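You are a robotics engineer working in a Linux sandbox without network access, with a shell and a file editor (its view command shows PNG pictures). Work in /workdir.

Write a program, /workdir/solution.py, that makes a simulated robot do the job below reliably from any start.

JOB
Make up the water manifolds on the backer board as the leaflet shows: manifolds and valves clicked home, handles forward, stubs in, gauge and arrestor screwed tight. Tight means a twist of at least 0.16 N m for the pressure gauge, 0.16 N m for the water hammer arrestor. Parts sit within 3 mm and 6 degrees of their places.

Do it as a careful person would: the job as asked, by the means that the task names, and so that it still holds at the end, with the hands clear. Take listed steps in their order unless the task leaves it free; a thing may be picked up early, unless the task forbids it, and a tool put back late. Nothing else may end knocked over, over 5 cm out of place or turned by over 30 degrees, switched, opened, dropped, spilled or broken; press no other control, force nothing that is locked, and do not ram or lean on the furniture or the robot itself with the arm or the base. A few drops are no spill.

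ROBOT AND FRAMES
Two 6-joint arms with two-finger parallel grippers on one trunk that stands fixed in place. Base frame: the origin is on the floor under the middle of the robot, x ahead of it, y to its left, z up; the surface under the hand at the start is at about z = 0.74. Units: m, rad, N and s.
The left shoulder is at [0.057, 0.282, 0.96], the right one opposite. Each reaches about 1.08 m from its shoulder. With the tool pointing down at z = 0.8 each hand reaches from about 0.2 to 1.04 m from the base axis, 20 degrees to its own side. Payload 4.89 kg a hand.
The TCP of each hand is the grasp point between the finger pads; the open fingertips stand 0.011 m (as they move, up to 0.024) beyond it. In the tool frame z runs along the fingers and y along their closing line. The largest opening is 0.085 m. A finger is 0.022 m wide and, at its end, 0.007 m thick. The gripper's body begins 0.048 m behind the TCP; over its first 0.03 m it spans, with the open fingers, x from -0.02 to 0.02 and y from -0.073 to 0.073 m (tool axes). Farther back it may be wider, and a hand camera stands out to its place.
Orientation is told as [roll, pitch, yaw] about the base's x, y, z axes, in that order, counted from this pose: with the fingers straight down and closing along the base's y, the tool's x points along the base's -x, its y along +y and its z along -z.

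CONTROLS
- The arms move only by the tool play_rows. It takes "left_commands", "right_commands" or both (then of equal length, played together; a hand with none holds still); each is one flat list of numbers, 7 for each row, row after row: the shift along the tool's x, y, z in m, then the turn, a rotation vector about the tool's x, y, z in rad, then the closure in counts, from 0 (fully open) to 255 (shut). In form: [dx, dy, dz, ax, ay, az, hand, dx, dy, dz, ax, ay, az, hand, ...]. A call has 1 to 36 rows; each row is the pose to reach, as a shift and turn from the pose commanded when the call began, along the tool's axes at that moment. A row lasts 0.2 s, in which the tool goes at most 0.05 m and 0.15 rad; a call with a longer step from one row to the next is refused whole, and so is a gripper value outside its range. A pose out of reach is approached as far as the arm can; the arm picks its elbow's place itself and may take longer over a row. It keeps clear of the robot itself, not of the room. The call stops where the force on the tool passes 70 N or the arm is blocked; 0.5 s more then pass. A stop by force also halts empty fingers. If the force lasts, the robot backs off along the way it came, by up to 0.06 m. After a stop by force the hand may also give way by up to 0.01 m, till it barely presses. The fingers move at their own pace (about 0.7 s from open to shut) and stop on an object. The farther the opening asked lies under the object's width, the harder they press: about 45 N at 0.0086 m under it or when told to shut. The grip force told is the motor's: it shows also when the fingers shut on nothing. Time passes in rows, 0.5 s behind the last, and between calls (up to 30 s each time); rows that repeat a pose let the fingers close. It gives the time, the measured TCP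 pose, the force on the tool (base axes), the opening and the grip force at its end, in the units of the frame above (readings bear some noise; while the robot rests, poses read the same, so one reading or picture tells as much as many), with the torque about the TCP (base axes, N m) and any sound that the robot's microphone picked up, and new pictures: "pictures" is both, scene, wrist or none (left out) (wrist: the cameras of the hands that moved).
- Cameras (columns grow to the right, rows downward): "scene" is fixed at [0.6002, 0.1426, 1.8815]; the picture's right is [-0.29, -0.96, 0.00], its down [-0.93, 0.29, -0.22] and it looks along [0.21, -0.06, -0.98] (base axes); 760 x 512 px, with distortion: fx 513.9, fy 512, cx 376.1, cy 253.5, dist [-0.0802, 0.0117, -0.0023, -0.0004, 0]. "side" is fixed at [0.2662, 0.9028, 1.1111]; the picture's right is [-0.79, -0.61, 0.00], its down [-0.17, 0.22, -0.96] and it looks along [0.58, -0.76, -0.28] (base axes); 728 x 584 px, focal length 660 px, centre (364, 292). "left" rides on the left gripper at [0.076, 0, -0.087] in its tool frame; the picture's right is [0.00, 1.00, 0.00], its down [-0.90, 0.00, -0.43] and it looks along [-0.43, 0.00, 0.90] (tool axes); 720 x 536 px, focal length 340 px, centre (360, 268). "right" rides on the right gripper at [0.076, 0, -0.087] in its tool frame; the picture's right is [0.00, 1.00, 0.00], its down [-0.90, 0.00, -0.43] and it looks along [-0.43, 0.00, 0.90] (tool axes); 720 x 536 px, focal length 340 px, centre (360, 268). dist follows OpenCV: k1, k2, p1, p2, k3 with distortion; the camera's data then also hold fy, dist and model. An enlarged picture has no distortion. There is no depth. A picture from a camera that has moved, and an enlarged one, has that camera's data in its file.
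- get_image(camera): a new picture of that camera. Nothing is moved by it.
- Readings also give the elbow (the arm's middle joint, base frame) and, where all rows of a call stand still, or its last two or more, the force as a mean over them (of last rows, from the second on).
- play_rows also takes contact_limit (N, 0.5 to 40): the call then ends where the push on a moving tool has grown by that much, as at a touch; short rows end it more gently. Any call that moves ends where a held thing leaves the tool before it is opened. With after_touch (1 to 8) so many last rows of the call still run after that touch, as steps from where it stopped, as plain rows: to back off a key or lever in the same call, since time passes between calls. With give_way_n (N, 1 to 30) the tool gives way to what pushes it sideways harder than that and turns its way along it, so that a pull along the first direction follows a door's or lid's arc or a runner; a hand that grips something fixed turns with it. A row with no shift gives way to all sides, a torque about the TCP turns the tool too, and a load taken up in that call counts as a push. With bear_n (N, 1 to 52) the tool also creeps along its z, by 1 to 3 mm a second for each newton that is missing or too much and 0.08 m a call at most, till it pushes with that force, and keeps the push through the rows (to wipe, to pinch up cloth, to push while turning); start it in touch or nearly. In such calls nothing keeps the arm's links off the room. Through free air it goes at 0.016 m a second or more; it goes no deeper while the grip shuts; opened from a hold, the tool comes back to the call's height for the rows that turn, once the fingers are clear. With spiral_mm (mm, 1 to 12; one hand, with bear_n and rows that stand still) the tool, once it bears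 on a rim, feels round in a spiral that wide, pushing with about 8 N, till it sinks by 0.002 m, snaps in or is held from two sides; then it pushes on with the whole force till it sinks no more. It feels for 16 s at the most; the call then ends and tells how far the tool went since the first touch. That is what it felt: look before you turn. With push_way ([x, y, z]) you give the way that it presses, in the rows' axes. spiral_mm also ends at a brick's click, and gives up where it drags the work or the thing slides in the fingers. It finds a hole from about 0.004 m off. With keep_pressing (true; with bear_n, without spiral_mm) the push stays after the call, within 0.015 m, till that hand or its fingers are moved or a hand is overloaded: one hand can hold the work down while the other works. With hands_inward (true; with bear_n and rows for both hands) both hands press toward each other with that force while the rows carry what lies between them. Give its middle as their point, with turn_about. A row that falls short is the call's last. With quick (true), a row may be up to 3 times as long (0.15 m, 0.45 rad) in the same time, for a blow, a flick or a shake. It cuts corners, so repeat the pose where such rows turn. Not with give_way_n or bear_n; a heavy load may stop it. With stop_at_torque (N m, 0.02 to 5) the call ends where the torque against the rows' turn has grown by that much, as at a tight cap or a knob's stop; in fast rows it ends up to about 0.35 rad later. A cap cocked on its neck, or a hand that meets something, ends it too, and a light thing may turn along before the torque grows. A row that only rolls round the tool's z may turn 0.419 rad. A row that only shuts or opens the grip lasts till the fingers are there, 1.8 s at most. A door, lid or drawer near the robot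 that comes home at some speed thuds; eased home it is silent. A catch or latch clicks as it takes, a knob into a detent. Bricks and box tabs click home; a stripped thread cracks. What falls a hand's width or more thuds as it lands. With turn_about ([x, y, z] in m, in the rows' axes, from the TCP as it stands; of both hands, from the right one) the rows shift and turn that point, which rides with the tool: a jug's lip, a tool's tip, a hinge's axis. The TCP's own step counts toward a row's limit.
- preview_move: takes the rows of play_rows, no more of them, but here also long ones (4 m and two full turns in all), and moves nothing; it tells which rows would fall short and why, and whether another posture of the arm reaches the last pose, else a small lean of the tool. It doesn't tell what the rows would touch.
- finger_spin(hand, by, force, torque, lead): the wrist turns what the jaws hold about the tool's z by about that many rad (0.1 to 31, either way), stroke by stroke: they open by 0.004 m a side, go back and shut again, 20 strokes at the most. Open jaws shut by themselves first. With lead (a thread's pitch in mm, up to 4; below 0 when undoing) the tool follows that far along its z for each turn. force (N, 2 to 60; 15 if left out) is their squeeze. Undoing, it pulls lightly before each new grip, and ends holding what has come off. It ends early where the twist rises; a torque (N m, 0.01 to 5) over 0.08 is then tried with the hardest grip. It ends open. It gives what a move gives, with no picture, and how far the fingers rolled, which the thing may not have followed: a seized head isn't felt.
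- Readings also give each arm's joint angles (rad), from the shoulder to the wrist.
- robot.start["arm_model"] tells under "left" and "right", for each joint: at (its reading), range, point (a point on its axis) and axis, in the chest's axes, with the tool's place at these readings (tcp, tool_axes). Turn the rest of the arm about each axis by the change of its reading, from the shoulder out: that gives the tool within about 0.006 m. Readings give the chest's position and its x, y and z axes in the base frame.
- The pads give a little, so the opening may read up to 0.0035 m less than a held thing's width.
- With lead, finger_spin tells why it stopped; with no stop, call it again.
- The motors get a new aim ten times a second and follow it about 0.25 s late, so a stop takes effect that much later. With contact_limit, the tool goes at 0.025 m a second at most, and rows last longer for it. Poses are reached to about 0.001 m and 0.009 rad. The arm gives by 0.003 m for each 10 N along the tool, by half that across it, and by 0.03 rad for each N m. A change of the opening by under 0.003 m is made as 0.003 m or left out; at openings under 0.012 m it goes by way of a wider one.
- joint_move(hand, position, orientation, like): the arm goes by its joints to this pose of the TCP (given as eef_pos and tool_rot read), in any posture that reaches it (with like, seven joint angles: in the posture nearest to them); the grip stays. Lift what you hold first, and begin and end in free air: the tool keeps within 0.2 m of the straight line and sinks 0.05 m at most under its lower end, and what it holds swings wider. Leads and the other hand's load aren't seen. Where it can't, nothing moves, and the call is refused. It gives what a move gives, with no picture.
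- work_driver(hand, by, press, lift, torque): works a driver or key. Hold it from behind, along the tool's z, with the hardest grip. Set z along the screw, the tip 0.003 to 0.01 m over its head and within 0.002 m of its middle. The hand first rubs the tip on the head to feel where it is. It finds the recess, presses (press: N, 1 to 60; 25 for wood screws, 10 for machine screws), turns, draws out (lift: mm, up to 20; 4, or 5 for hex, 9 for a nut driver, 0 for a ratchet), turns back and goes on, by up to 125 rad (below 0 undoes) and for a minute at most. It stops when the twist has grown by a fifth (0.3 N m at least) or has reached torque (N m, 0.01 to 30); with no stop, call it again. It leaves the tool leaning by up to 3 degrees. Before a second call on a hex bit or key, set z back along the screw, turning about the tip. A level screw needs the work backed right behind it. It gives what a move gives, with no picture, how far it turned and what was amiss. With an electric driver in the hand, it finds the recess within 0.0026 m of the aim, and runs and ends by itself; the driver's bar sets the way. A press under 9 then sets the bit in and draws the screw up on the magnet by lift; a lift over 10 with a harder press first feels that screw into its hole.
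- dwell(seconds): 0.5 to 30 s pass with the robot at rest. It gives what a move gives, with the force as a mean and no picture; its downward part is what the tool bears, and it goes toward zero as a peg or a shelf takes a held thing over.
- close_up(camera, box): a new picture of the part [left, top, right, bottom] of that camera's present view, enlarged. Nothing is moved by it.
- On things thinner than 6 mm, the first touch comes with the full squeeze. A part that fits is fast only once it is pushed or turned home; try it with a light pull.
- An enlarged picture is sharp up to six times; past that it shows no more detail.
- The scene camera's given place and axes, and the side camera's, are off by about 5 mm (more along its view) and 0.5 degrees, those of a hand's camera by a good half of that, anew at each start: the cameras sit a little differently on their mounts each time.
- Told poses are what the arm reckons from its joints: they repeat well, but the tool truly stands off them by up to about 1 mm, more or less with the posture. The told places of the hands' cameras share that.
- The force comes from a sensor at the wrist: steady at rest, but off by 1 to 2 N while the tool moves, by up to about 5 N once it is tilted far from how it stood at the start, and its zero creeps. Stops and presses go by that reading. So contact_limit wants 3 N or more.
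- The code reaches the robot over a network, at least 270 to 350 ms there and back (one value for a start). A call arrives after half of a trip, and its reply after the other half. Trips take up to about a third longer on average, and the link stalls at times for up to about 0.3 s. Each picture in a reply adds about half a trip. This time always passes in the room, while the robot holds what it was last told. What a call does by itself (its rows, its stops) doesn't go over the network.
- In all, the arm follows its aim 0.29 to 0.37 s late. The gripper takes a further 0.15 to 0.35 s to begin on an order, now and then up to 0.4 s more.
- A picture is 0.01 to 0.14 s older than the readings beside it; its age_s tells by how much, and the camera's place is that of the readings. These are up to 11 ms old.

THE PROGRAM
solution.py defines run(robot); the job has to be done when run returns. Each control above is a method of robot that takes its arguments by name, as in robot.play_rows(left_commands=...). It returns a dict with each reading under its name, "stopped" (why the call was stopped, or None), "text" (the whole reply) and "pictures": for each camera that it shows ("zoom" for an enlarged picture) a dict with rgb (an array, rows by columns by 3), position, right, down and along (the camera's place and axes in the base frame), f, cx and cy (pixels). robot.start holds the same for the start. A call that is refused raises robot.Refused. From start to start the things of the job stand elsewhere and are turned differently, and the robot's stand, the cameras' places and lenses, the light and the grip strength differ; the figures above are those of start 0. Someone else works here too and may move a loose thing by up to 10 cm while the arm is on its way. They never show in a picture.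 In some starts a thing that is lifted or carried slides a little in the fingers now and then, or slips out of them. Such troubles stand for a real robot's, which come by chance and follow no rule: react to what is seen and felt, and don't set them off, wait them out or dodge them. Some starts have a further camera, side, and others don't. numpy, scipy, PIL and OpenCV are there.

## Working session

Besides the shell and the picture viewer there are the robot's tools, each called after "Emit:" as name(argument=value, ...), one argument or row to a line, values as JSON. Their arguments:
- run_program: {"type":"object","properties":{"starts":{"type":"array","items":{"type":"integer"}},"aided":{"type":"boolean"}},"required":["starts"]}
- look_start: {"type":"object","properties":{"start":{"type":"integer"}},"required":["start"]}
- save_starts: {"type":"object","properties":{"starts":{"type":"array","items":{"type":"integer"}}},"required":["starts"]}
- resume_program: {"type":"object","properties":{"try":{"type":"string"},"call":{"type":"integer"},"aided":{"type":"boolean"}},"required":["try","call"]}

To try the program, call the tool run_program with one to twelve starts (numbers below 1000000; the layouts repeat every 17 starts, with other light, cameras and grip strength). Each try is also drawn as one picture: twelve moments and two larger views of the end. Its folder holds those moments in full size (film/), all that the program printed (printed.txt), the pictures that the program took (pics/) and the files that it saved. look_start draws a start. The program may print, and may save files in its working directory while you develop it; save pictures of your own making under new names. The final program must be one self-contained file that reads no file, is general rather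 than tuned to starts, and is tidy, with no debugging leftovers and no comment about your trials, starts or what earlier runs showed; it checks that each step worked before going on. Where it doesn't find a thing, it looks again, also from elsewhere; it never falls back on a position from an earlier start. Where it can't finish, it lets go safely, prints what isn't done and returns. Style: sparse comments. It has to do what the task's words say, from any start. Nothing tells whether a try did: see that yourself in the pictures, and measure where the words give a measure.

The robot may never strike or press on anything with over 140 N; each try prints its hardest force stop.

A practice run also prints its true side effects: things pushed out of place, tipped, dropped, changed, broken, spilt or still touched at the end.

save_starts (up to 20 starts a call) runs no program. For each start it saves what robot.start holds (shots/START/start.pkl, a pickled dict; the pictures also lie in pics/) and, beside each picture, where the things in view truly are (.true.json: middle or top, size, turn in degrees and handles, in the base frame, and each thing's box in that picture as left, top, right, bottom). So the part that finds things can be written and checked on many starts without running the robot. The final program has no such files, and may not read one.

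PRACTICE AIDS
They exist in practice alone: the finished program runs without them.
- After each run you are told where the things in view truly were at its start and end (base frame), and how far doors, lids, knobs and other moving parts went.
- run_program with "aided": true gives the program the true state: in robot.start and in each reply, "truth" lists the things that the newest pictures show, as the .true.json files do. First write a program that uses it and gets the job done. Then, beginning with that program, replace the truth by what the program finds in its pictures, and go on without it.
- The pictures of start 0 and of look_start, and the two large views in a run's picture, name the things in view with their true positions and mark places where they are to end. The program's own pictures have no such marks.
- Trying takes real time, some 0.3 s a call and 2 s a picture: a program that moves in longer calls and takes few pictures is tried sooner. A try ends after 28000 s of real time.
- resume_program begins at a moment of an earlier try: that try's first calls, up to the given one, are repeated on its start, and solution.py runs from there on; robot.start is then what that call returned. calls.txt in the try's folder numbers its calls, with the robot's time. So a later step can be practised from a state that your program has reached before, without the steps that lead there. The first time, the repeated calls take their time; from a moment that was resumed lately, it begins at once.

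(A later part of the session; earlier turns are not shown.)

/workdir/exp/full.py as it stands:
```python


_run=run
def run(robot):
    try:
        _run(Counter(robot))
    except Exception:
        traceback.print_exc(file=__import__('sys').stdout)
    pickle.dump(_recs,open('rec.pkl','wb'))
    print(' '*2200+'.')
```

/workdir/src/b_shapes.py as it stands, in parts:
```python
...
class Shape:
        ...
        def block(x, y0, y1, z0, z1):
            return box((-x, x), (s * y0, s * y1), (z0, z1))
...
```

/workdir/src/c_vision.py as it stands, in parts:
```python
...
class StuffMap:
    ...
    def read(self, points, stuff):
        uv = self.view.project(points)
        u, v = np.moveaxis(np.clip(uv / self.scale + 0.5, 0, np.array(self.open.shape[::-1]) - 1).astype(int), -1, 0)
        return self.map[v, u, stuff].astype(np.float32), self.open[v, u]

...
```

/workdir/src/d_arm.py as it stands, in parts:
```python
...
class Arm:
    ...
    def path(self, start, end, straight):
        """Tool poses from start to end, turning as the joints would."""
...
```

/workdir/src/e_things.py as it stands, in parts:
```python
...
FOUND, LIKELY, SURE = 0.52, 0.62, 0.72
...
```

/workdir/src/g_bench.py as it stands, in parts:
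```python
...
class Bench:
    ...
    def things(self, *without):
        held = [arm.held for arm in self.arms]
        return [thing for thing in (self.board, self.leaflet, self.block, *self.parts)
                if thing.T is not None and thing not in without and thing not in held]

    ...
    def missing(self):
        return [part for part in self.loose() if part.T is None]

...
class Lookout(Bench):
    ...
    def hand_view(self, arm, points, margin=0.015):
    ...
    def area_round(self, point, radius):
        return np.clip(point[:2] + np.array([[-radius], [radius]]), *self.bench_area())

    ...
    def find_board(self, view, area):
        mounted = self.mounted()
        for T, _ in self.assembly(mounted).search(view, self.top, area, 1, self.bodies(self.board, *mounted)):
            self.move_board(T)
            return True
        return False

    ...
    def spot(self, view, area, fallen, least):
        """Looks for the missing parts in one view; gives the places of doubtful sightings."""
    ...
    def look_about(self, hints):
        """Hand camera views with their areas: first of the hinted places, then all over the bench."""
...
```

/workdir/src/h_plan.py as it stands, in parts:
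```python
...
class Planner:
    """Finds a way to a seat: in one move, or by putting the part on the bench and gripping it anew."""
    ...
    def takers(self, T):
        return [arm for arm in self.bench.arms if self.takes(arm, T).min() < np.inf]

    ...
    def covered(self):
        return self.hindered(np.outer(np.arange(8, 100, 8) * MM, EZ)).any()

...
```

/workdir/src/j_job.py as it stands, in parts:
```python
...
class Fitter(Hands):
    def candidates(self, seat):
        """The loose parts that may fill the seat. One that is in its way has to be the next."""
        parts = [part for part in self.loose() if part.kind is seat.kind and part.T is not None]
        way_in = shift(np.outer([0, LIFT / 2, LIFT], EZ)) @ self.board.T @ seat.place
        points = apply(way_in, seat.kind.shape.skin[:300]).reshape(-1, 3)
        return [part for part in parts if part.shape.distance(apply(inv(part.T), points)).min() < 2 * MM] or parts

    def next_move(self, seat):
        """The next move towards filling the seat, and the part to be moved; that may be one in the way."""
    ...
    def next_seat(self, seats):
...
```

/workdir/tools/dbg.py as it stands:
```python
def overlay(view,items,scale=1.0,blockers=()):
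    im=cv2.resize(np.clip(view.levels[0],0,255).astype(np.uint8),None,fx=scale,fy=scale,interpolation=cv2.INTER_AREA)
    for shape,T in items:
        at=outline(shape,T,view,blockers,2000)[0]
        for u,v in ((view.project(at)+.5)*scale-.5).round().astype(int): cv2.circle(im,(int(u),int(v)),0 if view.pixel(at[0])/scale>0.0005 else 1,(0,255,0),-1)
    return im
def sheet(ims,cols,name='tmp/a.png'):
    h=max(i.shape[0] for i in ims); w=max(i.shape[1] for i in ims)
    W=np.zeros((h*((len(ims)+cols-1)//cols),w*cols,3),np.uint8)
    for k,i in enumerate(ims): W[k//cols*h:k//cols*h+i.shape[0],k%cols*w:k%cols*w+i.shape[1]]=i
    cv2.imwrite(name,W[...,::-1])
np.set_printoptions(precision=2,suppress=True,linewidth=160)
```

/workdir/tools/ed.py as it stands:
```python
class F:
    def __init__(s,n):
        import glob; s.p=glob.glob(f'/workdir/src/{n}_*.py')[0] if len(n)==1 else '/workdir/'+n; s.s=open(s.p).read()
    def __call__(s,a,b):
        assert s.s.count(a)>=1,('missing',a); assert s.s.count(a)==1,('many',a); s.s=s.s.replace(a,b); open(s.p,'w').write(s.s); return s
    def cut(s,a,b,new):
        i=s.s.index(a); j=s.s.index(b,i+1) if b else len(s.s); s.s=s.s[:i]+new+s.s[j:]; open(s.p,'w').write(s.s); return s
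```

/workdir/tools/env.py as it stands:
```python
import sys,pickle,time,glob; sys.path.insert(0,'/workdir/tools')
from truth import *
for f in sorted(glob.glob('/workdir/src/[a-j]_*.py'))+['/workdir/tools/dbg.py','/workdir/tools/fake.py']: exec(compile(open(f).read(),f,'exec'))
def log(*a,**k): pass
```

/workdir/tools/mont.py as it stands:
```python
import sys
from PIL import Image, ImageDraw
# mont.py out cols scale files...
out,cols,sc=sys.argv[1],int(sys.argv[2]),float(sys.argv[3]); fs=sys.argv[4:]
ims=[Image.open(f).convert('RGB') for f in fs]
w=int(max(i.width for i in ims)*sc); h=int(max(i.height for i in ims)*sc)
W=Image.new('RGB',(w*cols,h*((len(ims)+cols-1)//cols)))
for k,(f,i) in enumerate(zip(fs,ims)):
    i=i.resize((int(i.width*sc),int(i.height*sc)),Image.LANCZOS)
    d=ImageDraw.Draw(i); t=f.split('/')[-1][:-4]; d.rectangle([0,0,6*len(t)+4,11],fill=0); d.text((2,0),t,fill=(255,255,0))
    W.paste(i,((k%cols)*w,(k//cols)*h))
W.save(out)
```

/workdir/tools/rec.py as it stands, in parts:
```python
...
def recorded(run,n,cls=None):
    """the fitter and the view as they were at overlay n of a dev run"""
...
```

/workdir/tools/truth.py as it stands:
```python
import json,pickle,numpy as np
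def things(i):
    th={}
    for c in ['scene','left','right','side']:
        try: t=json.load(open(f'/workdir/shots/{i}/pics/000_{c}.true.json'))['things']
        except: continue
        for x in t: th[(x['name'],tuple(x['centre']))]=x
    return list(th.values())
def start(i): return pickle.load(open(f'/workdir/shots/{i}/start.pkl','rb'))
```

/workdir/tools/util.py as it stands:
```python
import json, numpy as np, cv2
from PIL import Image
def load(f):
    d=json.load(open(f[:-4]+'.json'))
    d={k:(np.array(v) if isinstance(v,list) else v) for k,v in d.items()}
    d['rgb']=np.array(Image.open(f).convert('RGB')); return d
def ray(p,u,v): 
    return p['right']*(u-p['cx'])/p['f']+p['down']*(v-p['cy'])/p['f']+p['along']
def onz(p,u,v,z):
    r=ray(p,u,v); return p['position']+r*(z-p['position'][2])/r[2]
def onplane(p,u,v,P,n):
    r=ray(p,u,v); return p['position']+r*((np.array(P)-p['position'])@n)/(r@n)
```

```bash
cd /workdir && cat src/h_plan.py
```

```text
# ---------------------------------------------------------------- choosing how to move a part

HOVER, LIFT, STRAIGHT = 65 * MM, 45 * MM, 30 * MM
PLAY, TIGHT_PLAY = 7 * MM, 3.5 * MM
MOST_LEAN = 62 * DEG
SEAT_LEAN = {'manifold': 32 * DEG, 'valve': 32 * DEG, 'stub': 47 * DEG, 'screw': 1 * DEG}
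LEG, FAIR = 1.5, 4.8
Move = collections.namedtuple('Move', 'cost arm tool width target final')


@functools.cache
def grips(kind):
    """Tool poses in the part's frame that keep the hand clear of the rest of it, with widths, costs and firmness."""
    shape, found = kind.shape, []
    for hold in kind.holds:
        most = 180 if kind.sort == 'screw' else 90
        roll, tilt, depth = (a.ravel() for a in np.meshgrid(
            np.arange(hold.rolls) * 2 * np.pi / hold.rolls, np.arange(-most, most + 1, 15) * DEG,
            np.array([10, 7.5, 5.5, 3, 1]) * MM))
        width = hold.width * MM
        tools = (shift(np.array(hold.at) * MM) @ hold.frame @ turn(EZ, roll) @ turn(EY, tilt) @ DOWN
                 @ shift(np.outer(depth - fingertip(width), EZ)))
        cover = depth * abs(np.sin(tilt)) + 8.5 * MM * abs(np.cos(tilt))
        good = (cover > 2.9 * MM) & ((depth > 2 * MM) | (width < 0.02))
        for opening in (width + 4 * MM, width + 2 * PLAY):
            for points, least in zip(gripper_points(round(opening / MM)), (1 * MM, 4 * MM)):
                for k in np.flatnonzero(good):
                    at = apply(tools[k], points)
                    at = at[(abs(at - shape.middle) < np.ptp(shape.corners, axis=0) / 2 + least).all(1)]
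                    good[k] = (shape.distance(at) > least).all()
        cost = hold.cost + (10 * MM - depth) * 60 + 1.5 * (cover < 5.4 * MM) + (depth < 5 * MM) * (width > 0.02)
        if kind.sort == 'valve':
            cost += 0.5 * ramp(-tools[:, 1, 0], 0.5, -0.3)
        found.append((tools[good], np.full(good.sum(), width), cost[good], np.full(good.sum(), hold.firm)))
    return [np.concatenate(column) for column in zip(*found)]


def lean_cost(tools):
    slope = lean(tools @ DOWN)
    return np.where(slope < MOST_LEAN, slope + slope ** 2, np.inf)


def entry_room(tools, opening, terrain):
    """Clearance of the open hand on its way in."""
    return np.min([hand_room(tools @ shift(-back * HOVER * EZ), opening, terrain) for back in (0, 0.25, 0.5, 1)], 0)


def roomy(tool, width, terrain):
    """How wide the jaws may open round something of this width."""
    fits = entry_room(tool[None], width + 2 * PLAY, terrain)[0] > 0.5 * MM
    return width + 2 * (PLAY if fits else TIGHT_PLAY)


def strain(arm, tools, widths, terrain):
    """What it costs to take or leave a part at these tool poses; infinite where it cannot be done."""
    cost, widths = lean_cost(tools), np.broadcast_to(widths, len(tools))
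    for back, up in ((0, 0), (HOVER, 0), (0, STRAIGHT)):
        k = np.flatnonzero(cost < np.inf)
        if len(k):
            poses = shift(up * EZ) @ tools[k] @ shift(-back * EZ)
            room, reachable = arm_room(arm, poses, terrain)
            far = np.where(arm.joints(arm.leaned(poses, 8 * DEG))[1], 0.7, np.inf) if back else np.inf
            cost[k] += np.where(room > 0, 0.5 * ramp(room, 0.02, 0), np.inf) + np.where(reachable, 0, far)
    for width in np.unique(widths):
        for measure, play, lack in ((hand_room, 0, np.inf), (entry_room, TIGHT_PLAY, np.inf), (entry_room, PLAY, 1.5)):
            k = np.flatnonzero((cost < np.inf) & (widths == width))
            if len(k):
                room = measure(tools[k], width + 2 * play, terrain)
                cost[k] += np.where(room > 0.5 * MM, 0.2 * ramp(room, 5 * MM, 0), lack)
    q = arm.joints(tools)[0]
    slack = np.minimum(q - JOINT_LOW, JOINT_HIGH - q)
    return cost + 0.6 * ramp(slack, 0.45, 0).sum(-1) + 0.05 * abs(q[..., 5])


class Planner:
    """Finds a way to a seat: in one move, or by putting the part on the bench and gripping it anew."""

    def __init__(self, bench, part, seat, without=None):
        self.bench, self.part, self.kind = bench, part, part.kind
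        self.terrain = bench.terrain(part, without)
        self.seats = seat @ turn(EZ, np.arange(24 if part.kind.round else 1) * 15 * DEG)
        if part.kind.sort == 'stub':
            self.seats = np.concatenate([self.seats, self.seats @ DOWN])
        self.known = {}
        tools, _, _, firm = grips(self.kind)
        steep = firm & (lean(seat @ tools @ DOWN) < SEAT_LEAN[self.kind.sort])
        self.finishers = [arm for arm in bench.arms if (self.takes(arm, seat)[steep] < np.inf).any()]

    def takes(self, arm, T):
        key = arm.name, T.tobytes()
            tools, widths, costs, _ = grips(self.kind)
            tools = T @ tools
            costs = costs + strain(arm, tools, widths, self.terrain)
            for move in self.bench.failures:
                alike = (tools[:, :3, :3] * move.tool[:3, :3]).sum((1, 2)) > 2.7
                costs += 2 * (alike & (norm(tools[:, :3, 3] - move.tool[:3, 3], axis=1) < 0.03) & (move.arm is arm))
            self.known[key] = costs

    def takers(self, T):
        return [arm for arm in self.bench.arms if self.takes(arm, T).min() < np.inf]

    def move(self, source, targets, final=False):
        tools, widths, _, firm = grips(self.kind)
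        moves = []
        for arm in self.bench.arms:
            take = np.where(firm | (not final), self.takes(arm, source), np.inf)
            target, k = (a.ravel() for a in np.meshgrid(np.arange(len(targets)), np.flatnonzero(take < np.inf)))
            ends = targets[target] @ tools[k]
            order = np.argsort(take[k] + lean_cost(ends))
            order = order[lean(ends[order] @ DOWN) < (SEAT_LEAN[self.kind.sort] if final else MOST_LEAN)]
            order = order[arm.joints(ends[order])[1]] if len(order) else order
            for n in range(0, min(len(order), 1200), 300):
                chunk = order[n:n + 300]
                cost = take[k[chunk]] + strain(arm, ends[chunk], widths[k[chunk]], self.terrain)
                if cost.min() < np.inf:
                    best = chunk[cost.argmin()]
                    moves.append(Move(cost.min(), arm, source @ tools[k[best]], widths[k[best]],
                                      targets[target[best]], final))
                    break
        return min(moves, key=lambda move: move.cost, default=None)

    def stands(self, rest, near, arms, away=0.0):
        """Batches of poses on the ten free spots that are handiest for these arms and for those that can finish."""
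        bench, terrain, shape = self.bench, self.terrain, self.part.shape
        spots = grid(np.arange(bench.front + 0.07, 1.0, 0.02), np.arange(bench.right + 0.08, bench.left - 0.08, 0.02),
                     bench.top).reshape(-1, 3)
        space = terrain.height(ndimage.distance_transform_edt(terrain.fine < bench.top + 5 * MM) * terrain.CELL, spots)
        for spot in bench.bad_spots:
            space = np.minimum(space, norm((spots - spot)[:, :2], axis=1) - 0.04)
        stretch = sum(np.min([abs(norm((spots - arm.base)[:, :2], axis=1) - 0.66) for arm in group], axis=0).clip(0.1)
                      for group in (arms, self.finishers or arms))
        edge = np.min([spots[:, 0] - bench.front, spots[:, 1] - bench.right, bench.left - spots[:, 1]], axis=0)
        cost = (1.2 * ramp(space, 0.1, 0.03) + ramp(edge, 0.17, 0.05) + 8 * stretch
                + norm(spots - near, axis=1) + norm(spots - self.seats[0, :3, 3], axis=1))
        cost[(space < 0.035) | (norm(spots - near, axis=1) < away)] = np.inf
        outline, count = np.vstack([shape.corners, shape.skin[:200]]), 0
        while cost.min() < np.inf and count < 10:
            spot = spots[cost.argmin()]
            cost[norm(spots - spot, axis=1) < 0.07] = np.inf
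            poses = shift(spot) @ turn(EZ, np.arange(24) * 15 * DEG) @ rest
            points = apply(poses, outline)
            free = (terrain.height(terrain.ample, points) < bench.top + 0.02) & (points[..., 0] > bench.front + 0.02)
            if free.all(1).any():
                count += 1
                yield poses[free.all(1)]

    def stopovers(self, source):
        """The attitudes in which the part may be put down on its way, the present one last."""
        kind = self.kind
        others = [kind.rests[-1] @ DOWN] * (kind.sort == 'valve') + [LYING] * (kind is self.bench.kinds['gauge'])
        return kind.rests + [kind.rested(T) for T in (*others, source)]

    def plan(self, source, legs):
        """The first move of a good way with so many legs, with the cost of the whole way."""
        arms = self.takers(source)
        if not (arms and self.finishers):
            return None
        if legs == 1:
            return self.move(source, self.seats, True)
        best = None
        for rest in self.stopovers(source) if legs > 2 else self.kind.rests[:1]:
            tries = 0
            for poses in self.stands(rest, source[:3, 3], arms):
                for _ in range(3):
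                    move = self.move(source, poses) if len(poses) else None
                    if move is None:
                        break
                    onward = self.plan(move.target, legs - 1)
                    if onward and (best is None or move.cost + onward.cost + LEG < best.cost):
                        best = move._replace(cost=move.cost + onward.cost + LEG)
                    if best and best.cost < FAIR * (legs - 1) + LEG:
                        return best
                    tries += 3 if best else 1
                    poses = poses[[gap(T, move.target)[1] > 40 * DEG for T in poses]]
                if tries > 24 // legs ** 2 + 3:
                    break
        return best

    def aside(self):
        """A move that takes the part well away from where it is."""
        arms = self.takers(self.part.T)
        for rest in self.stopovers(self.part.T) * bool(arms):
            for poses in self.stands(rest, self.part.middle, arms, 0.15):
                move = self.move(self.part.T, poses)
                if move:
                    return move
        return None

    def hindered(self, shifts):
        """Whether the part has run into something else after each of these shifts along one line."""
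        own, place = self.part.body
        leading = own.skin[own.skin_normal @ place[:3, :3].T @ unit(shifts[0]) > 0.2]
        points = apply(place, leading[:200]) + np.vstack([np.zeros(3), shifts])[:, None]
        depth = np.full(points.shape[:2], np.inf)
        for shape, T in self.bench.bodies(self.part):
            local = apply(inv(T), points)
            near = (abs(local - shape.middle) < np.ptp(shape.corners, axis=0) / 2).all(-1)
            depth[near] = np.minimum(depth[near], shape.distance(local[near]))
        return ((depth[1:] < -2.5 * MM) & (depth[0] > -1 * MM)).any(1)

    def covered(self):
        return self.hindered(np.outer(np.arange(8, 100, 8) * MM, EZ)).any()

    def push(self):
        """A stroke of the shut fingertips that takes the part into the open: the arm, its tool pose, the shift."""
        bench, terrain, part = self.bench, self.terrain, self.part
        skin, strokes = apply(part.T, part.shape.skin[:400]), []
        for way in apply(turn(EZ, np.arctan2(*part.T[1::-1, 2]) + np.arange(24) * 15 * DEG), EX):
            shifts = np.outer(np.arange(1, 25) * 10 * MM, way)
            ends = part.middle + shifts
            free = np.cumprod(~self.hindered(shifts) & (ends[:, 0] > bench.front + 0.05) & (ends[:, 0] < 1.0))
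            gains = (terrain.height(terrain.wide, skin) - terrain.height(terrain.wide, skin + shifts[:, None])).mean(1)
            outlook = (free * (gains - 0.25 * norm(shifts, axis=1))).max()
            for k in (0, 1, 3, 7):
                if free[k] and all(norm(ends[k] - place) > 15 * MM for place in part.pushed_from):
                    taken = bool(self.takers(shift(shifts[k]) @ part.T))
                    strokes.append((taken + outlook + 0.2 * gains[k] + 0.1 * norm(shifts[k]), shifts[k]))
        angles = np.meshgrid(range(0, 360, 15), range(-45, 46, 15), (0, -20, 20))
        heading, tilt, cant = (a.ravel() * DEG for a in angles)
        postures = (shift(np.outer(8.5 * MM * (abs(np.sin(tilt)) + abs(np.sin(cant))), EZ)) @ turn(EZ, heading)
                    @ turn(EY, tilt) @ turn(EX, cant) @ DOWN @ shift(-fingertip(SHUT) * EZ))
        with_part = bench.terrain()
        for _, stroke in sorted(strokes, key=lambda pair: -pair[0]):
            way, across = unit(stroke), np.cross(EZ, unit(stroke))
            for aside, up in itertools.product(np.array([0, -6, 6, -14, 14, -26, 26]) * MM, np.array([5, 12, 22]) * MM):
                tip = np.r_[part.middle[:2], skin[:, 2].min() + up] + aside * across
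                met = skin[(abs((skin - tip) @ across) < 8 * MM) & (skin[:, 2] > tip[2] + 3 * MM)]
                if len(met) < 15:
                    continue
                tools = shift(tip + (((met - tip) @ way).min() - 17 * MM) * way) @ postures
                path = stroke + 7 * MM * way
                for share in np.linspace(0, 1, 6):
                    tools = tools[hand_room(shift(share * path) @ tools, 4 * MM, terrain) > 0.5 * MM]
                for arm in bench.arms * bool(len(tools)):
                    cost = strain(arm, tools, SHUT, with_part) + strain(arm, shift(path) @ tools, SHUT, terrain)
                    if cost.min() < np.inf:
                        return arm, tools[cost.argmin()], path
        return None

    def put_down(self, arm):
        """A free spot for the part as it now sits in the hand."""
        T = arm.tool @ arm.in_hand
        for rest in (*(rest @ twin for rest in self.kind.rests for twin in self.kind.twins), self.kind.rested(T)):
            for poses in self.stands(rest, T[:3, 3], [arm]):
                if self.kind.round:
                    poses = (poses[:, None] @ turn(EZ, np.arange(12) * 30 * DEG)).reshape(-1, 4, 4)
                cost = strain(arm, poses @ inv(arm.in_hand), arm.width, self.terrain)
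                if cost.min() < np.inf:
                    return poses[cost.argmin()]
        raise Setback(f'there is no place to put the {self.part.name} down')
```

```bash
cd /workdir && head -20 runs/026_start64/printed.txt | cut -c1-220; cat > tmp/y4.py <<'E'
exec(open('/workdir/tools/env.py').read()); exec(open('/workdir/tools/rec.py').read())
np.set_printoptions(precision=1,suppress=True,linewidth=220)
for n in (75,78):
    b,arm,v=recorded('runs/026_start64',n)
    print(n,[(t.name,(t.middle*1e3).round()) for t in b.things() if t.place is None])
    seat=b.next_seat(b.seats)
    for c in (False,True):
        b.cramped=c; t=time.time(); m=b.next_move(seat); print(c,m and m[0].cost,time.time()-t)
    p=Planner(b,b.candidates(seat)[0],b.board.T@seat.place); print(p.finishers,p.takers(p.part.T),p.covered())
E
OMP_NUM_THREADS=1 python tmp/y4.py; python tools/mont.py tmp/m.png 2 0.7 runs/026_start64/v001.jpg runs/026_start64/v076.jpg
```

```text
6 spot cold manifold 1 ([952.72  89.38 740.29] 0.8569) 
6 spot hot manifold 1 ([ 871.22 -510.23  752.92] 0.8461) 
6 spot cold valve 4 ([842.89 260.13 753.43] 0.8764) ([1036.27  261.99  753.47] 0.8629) ([595.87 212.88 753.48] 0.8217) ([890.76 357.02 753.53] 0.8158) 
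6 spot hot valve 2 ([760.6  467.88 753.78] 0.8759) ([942.24 211.31 753.77] 0.8497) 
6 spot water hammer arrestor 1 ([690.29 355.33 753.99] 0.7981) 
6 spot pressure gauge 1 ([629.03 352.56 740.09] 0.8869) 
6 spot cold stub 4 ([ 735.33 -460.01  797.04] 0.8109) ([ 720.55 -352.42  797.05] 0.7788) 
6 spot hot stub 2 ([ 788.34 -452.62  797.03] 0.8771) ([ 715.48 -403.25  797.05] 0.6292) 
6 survey [] ['cold stub', 'cold stub'] [1]
48 calibrate left [769.46 -13.39 740.07] [ 0.11 -1.18 -3.33] [-0.27 -0.06  0.24] [0.93 0.89 0.93 0.89 0.91] 
73 calibrate right [768.98 -13.34 740.  ] [-0.94  0.07  5.12] [-0.31  0.03  0.09] [0.9  0.91 0.94 0.89 0.91] 
83 spot cold stub 2 ([814.34 297.7  771.5 ] 0.4756) 
83 sweep [0.72 0.37] ['cold stub', 'cold stub'] [2]
88 spot cold stub 2 ([1061.1   268.68  767.28] 0.6789) ([983.42 286.23 778.14] 0.5668) 
88 sweep [0.94 0.37] ['cold stub'] [3]
94 spot cold stub 1 ([843.63 374.93 776.18] 0.6631) 
94 sweep [0.72 0.18] [] [4]
94 move cold manifold right 1.851 14.49 [943.22 -48.18 769.77] final 
107 sight cold manifold 0.8846 [ 2.77 -1.06 -1.28] 1.88 [5]
114 grip 26 [-0.37  0.67  0.89] 
75 [('backer board', array([770., -15., 760.])), ('leaflet', array([1072.,  -26.,  876.])), ('stub block', array([ 753., -397.,  758.])), ('cold valve', array([1033.,  261.,  755.])), ('hot valve', array([757., 480., 755.])), ('hot valve', array([940., 211., 757.])), ('cold stub', array([ 735., -455.,  797.])), ('cold stub', array([ 720., -347.,  797.])), ('cold stub', array([1061.,  269.,  767.])), ('cold stub', array([844., 375., 776.])), ('hot stub', array([ 788., -447.,  797.])), ('hot stub', array([ 726., -401.,  797.]))]
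False None 3.0898728370666504
True None 0.6299867630004883
[<__main__.Arm object at 0x7fc80739a120>, <__main__.Arm object at 0x7fc80724cf50>] [<__main__.Arm object at 0x7fc80739a120>] True
78 [('backer board', array([770., -15., 760.])), ('leaflet', array([1072.,  -26.,  876.])), ('stub block', array([ 753., -397.,  758.])), ('cold valve', array([1038.,  263.,  755.])), ('hot valve', array([757., 480., 755.])), ('hot valve', array([940., 211., 757.])), ('cold stub', array([ 735., -455.,  797.])), ('cold stub', array([ 720., -347.,  797.])), ('cold stub', array([ 772., -340.,  797.])), ('cold stub', array([ 780., -393.,  797.])), ('hot stub', array([ 788., -447.,  797.])), ('hot stub', array([ 726., -401.,  797.]))]
False 5.900076797334216 3.379903554916382
True 5.900076797334216 1.0551645755767822
[<__main__.Arm object at 0x7fc80724f890>, <__main__.Arm object at 0x7fc807222190>] [<__main__.Arm object at 0x7fc80724f890>] False
```

View /workdir/tmp/m.png

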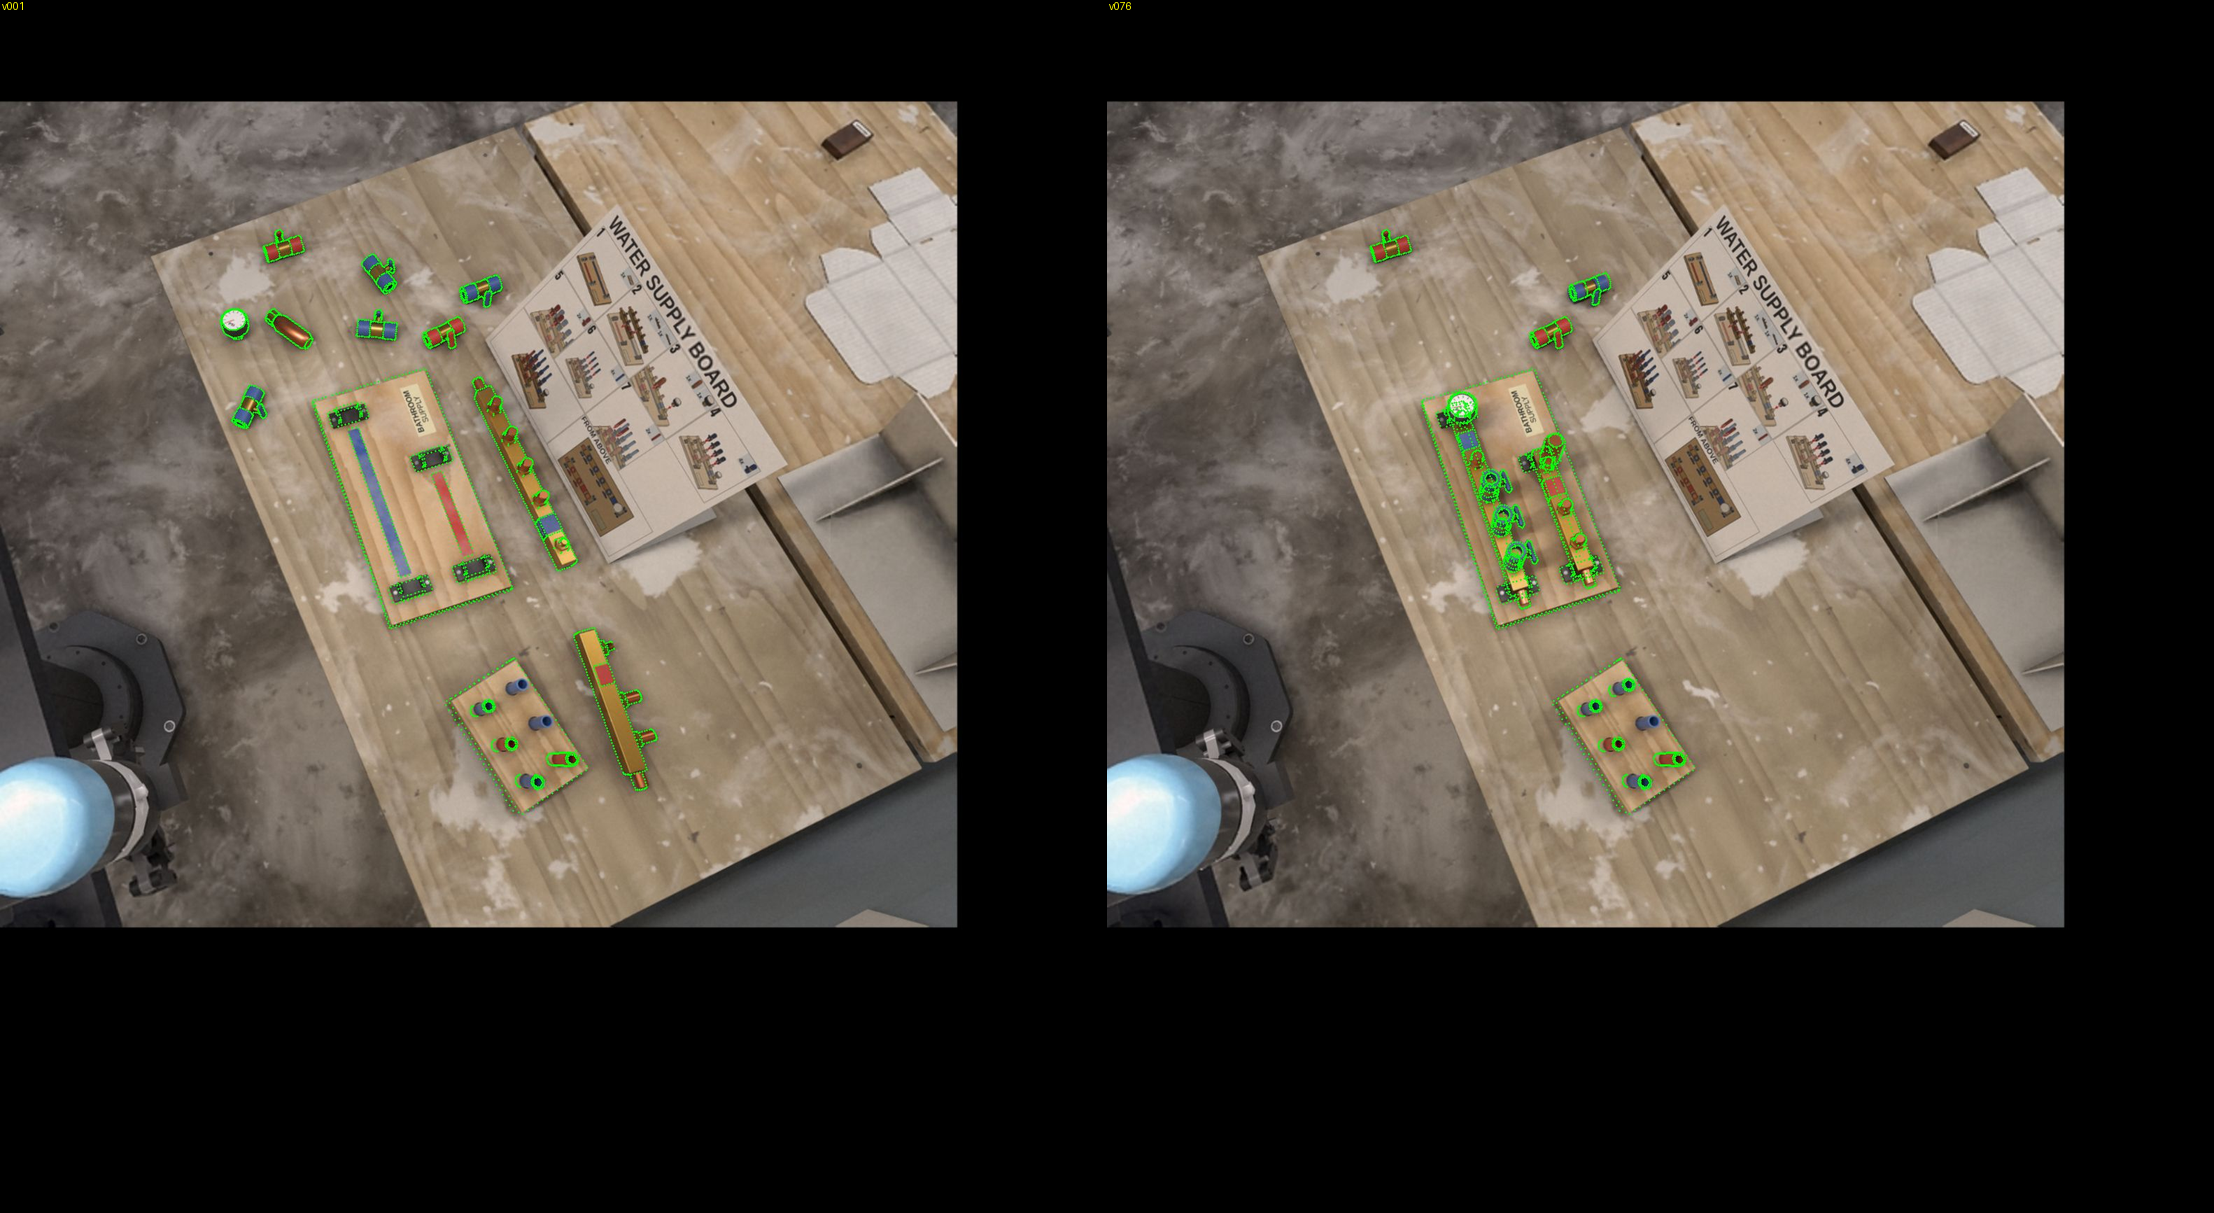

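```bash
cd /workdir && cat > tmp/e1.py <<'E'
import sys; sys.path.insert(0,'/workdir/tools')
from ed import F
g=F('g')
g('''        """Hand camera views with their areas: first of the hinted places, then all over the bench."""''',
  '''        """Hand views of the hinted places, then of the whole bench, each with its area and the sureness to ask."""''')
g('''        for points, heading, tilt in ((hints, 0, 15), (hints, 90, 0), (stations, 0, 15), (stations, 90, 0)):
''','''        rounds = itertools.product((hints, stations), ((0, 15, SURE), (90, 0, LIKELY)))
        for points, (heading, tilt, least) in rounds:
''')
g("yield self.hand_view(arm, [point], 0.3), self.area_round(point, 0.25)\n","yield self.hand_view(arm, [point], 0.3), self.area_round(point, 0.25), least\n")
g("any(self.find_board(*sight) for sight in self.look_about(hints))","any(self.find_board(view, area) for view, area, _ in self.look_about(hints))")
g('''        if self.missing():
            for view, area in self.look_about(doubts + hints):
                self.spot(view, area, True, LIKELY)
''','''        if self.block.T is not None and any(part.kind.sort == 'stub' and part.handled is None for part in self.missing()):
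            hints.append(self.block.middle)
        if self.missing():
            for view, area, least in self.look_about(doubts + hints):
                self.spot(view, area, True, least)
''')
E
python tmp/e1.py; grep -h "^[0-9]* spot" runs/02[256]_*/printed.txt | awk '$1>100' | grep "(" | cut -c1-150 | head -90
```

```text
119 spot cold manifold 1 ([821.53 206.79 759.5 ] 0.895) 
144 spot cold manifold 1 ([817.63 140.34 758.52] 0.8983) 
336 spot hot manifold 1 ([ 762.57 -259.96  756.42] 0.9256) 
726 spot pressure gauge 1 ([676.96 456.93 740.05] 0.9026) 
1022 spot cold valve 1 ([704.72 337.94 753.59] 0.8028) 
487 spot pressure gauge 1 ([807.21 283.38 750.67] 0.8286) 
717 spot cold valve 1 ([694.11 353.52 753.48] 0.7841) 
635 spot cold valve 1 ([694.71 494.88 772.11] 0.8207) 
871 spot cold valve 1 ([514.05  -8.29 753.85] 0.738) 
1032 spot cold valve 1 ([802.16 327.18 753.44] 0.8807) 
1388 spot hot valve 1 ([870.97 435.39 753.73] 0.8222) 
390 spot water hammer arrestor 1 ([830.63 453.24 740.04] 0.8401) 
106 spot cold manifold 1 ([883.1  -50.43 740.35] 0.893) 
749 spot cold valve 1 ([555.63 143.31 753.47] 0.8813) 
265 spot water hammer arrestor 1 ([1011.33  409.94  753.72] 0.9023) 
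301 spot water hammer arrestor 1 ([811.04 554.47 753.72] 0.8711) 
886 spot cold valve 1 ([659.25 481.53 753.62] 0.8171) 
104 spot cold stub 1 ([ 618.23 -356.19  797.  ] 0.92) 
664 spot cold valve 1 ([722.4  175.82 771.44] 0.4824) 
664 spot cold stub 1 ([ 672.88 -408.6   797.05] 0.69) 
664 spot cold valve 1 ([721.45 182.6  767.23] 0.7844) 
664 spot cold stub 1 ([ 672.88 -408.6   797.05] 0.69) 
683 spot cold stub 1 ([ 671.84 -411.65  796.85] 0.8228) 
1197 spot hot valve 1 ([877.31 172.82 753.59] 0.8667) 
628 spot cold valve 1 ([793.31 526.27 772.07] 0.854) 
482 spot pressure gauge 1 ([558.62 310.56 782.07] 0.8917) 
1126 spot cold valve 1 ([795.97 225.33 772.1 ] 0.7244) 
894 spot cold stub 2 ([ 772.46 -340.09  797.04] 0.8728) ([ 780.5  -394.04  797.04] 0.7167) 
894 spot cold stub 1 ([ 780.5  -394.04  797.04] 0.7167) 
910 spot cold stub 1 ([ 780.19 -398.78  796.82] 0.9405) 
961 spot cold valve 1 ([892.19 555.44 753.66] 0.7805) 
1112 spot hot valve 1 ([746.69 390.25 753.5 ] 0.8752) 
1179 spot hot valve 1 ([717.8  341.51 772.06] 0.8386) 
1290 spot hot valve 1 ([772.45 353.1  772.06] 0.8493) 
1264 spot cold stub 1 ([ 567.58 -238.8   797.02] 0.7835) 
```

```bash
cd /workdir && python tools/tidy.py; OMP_NUM_THREADS=1 timeout 400 python tmp/t12.py 2 4 13 2>&1 | tail -12; ./mk exp/full.py
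```

```text
long 1486
unused in refine {'loose'}
once: []
2197 lines
2 22s  MISSING cold manifold; <0.77> <0.71> <0.81> 0.85 0.85 0.81 0.81 0.86 0.82
4 19s  <0.89> <0.81> <0.87> <0.83> 0.72 0.72 0.71 MISSING cold stub; 0.78 0.78
13 18s  <0.89> <0.93> <0.89> <0.78> 0.92 0.90 0.90 0.87 0.88 0.85
```

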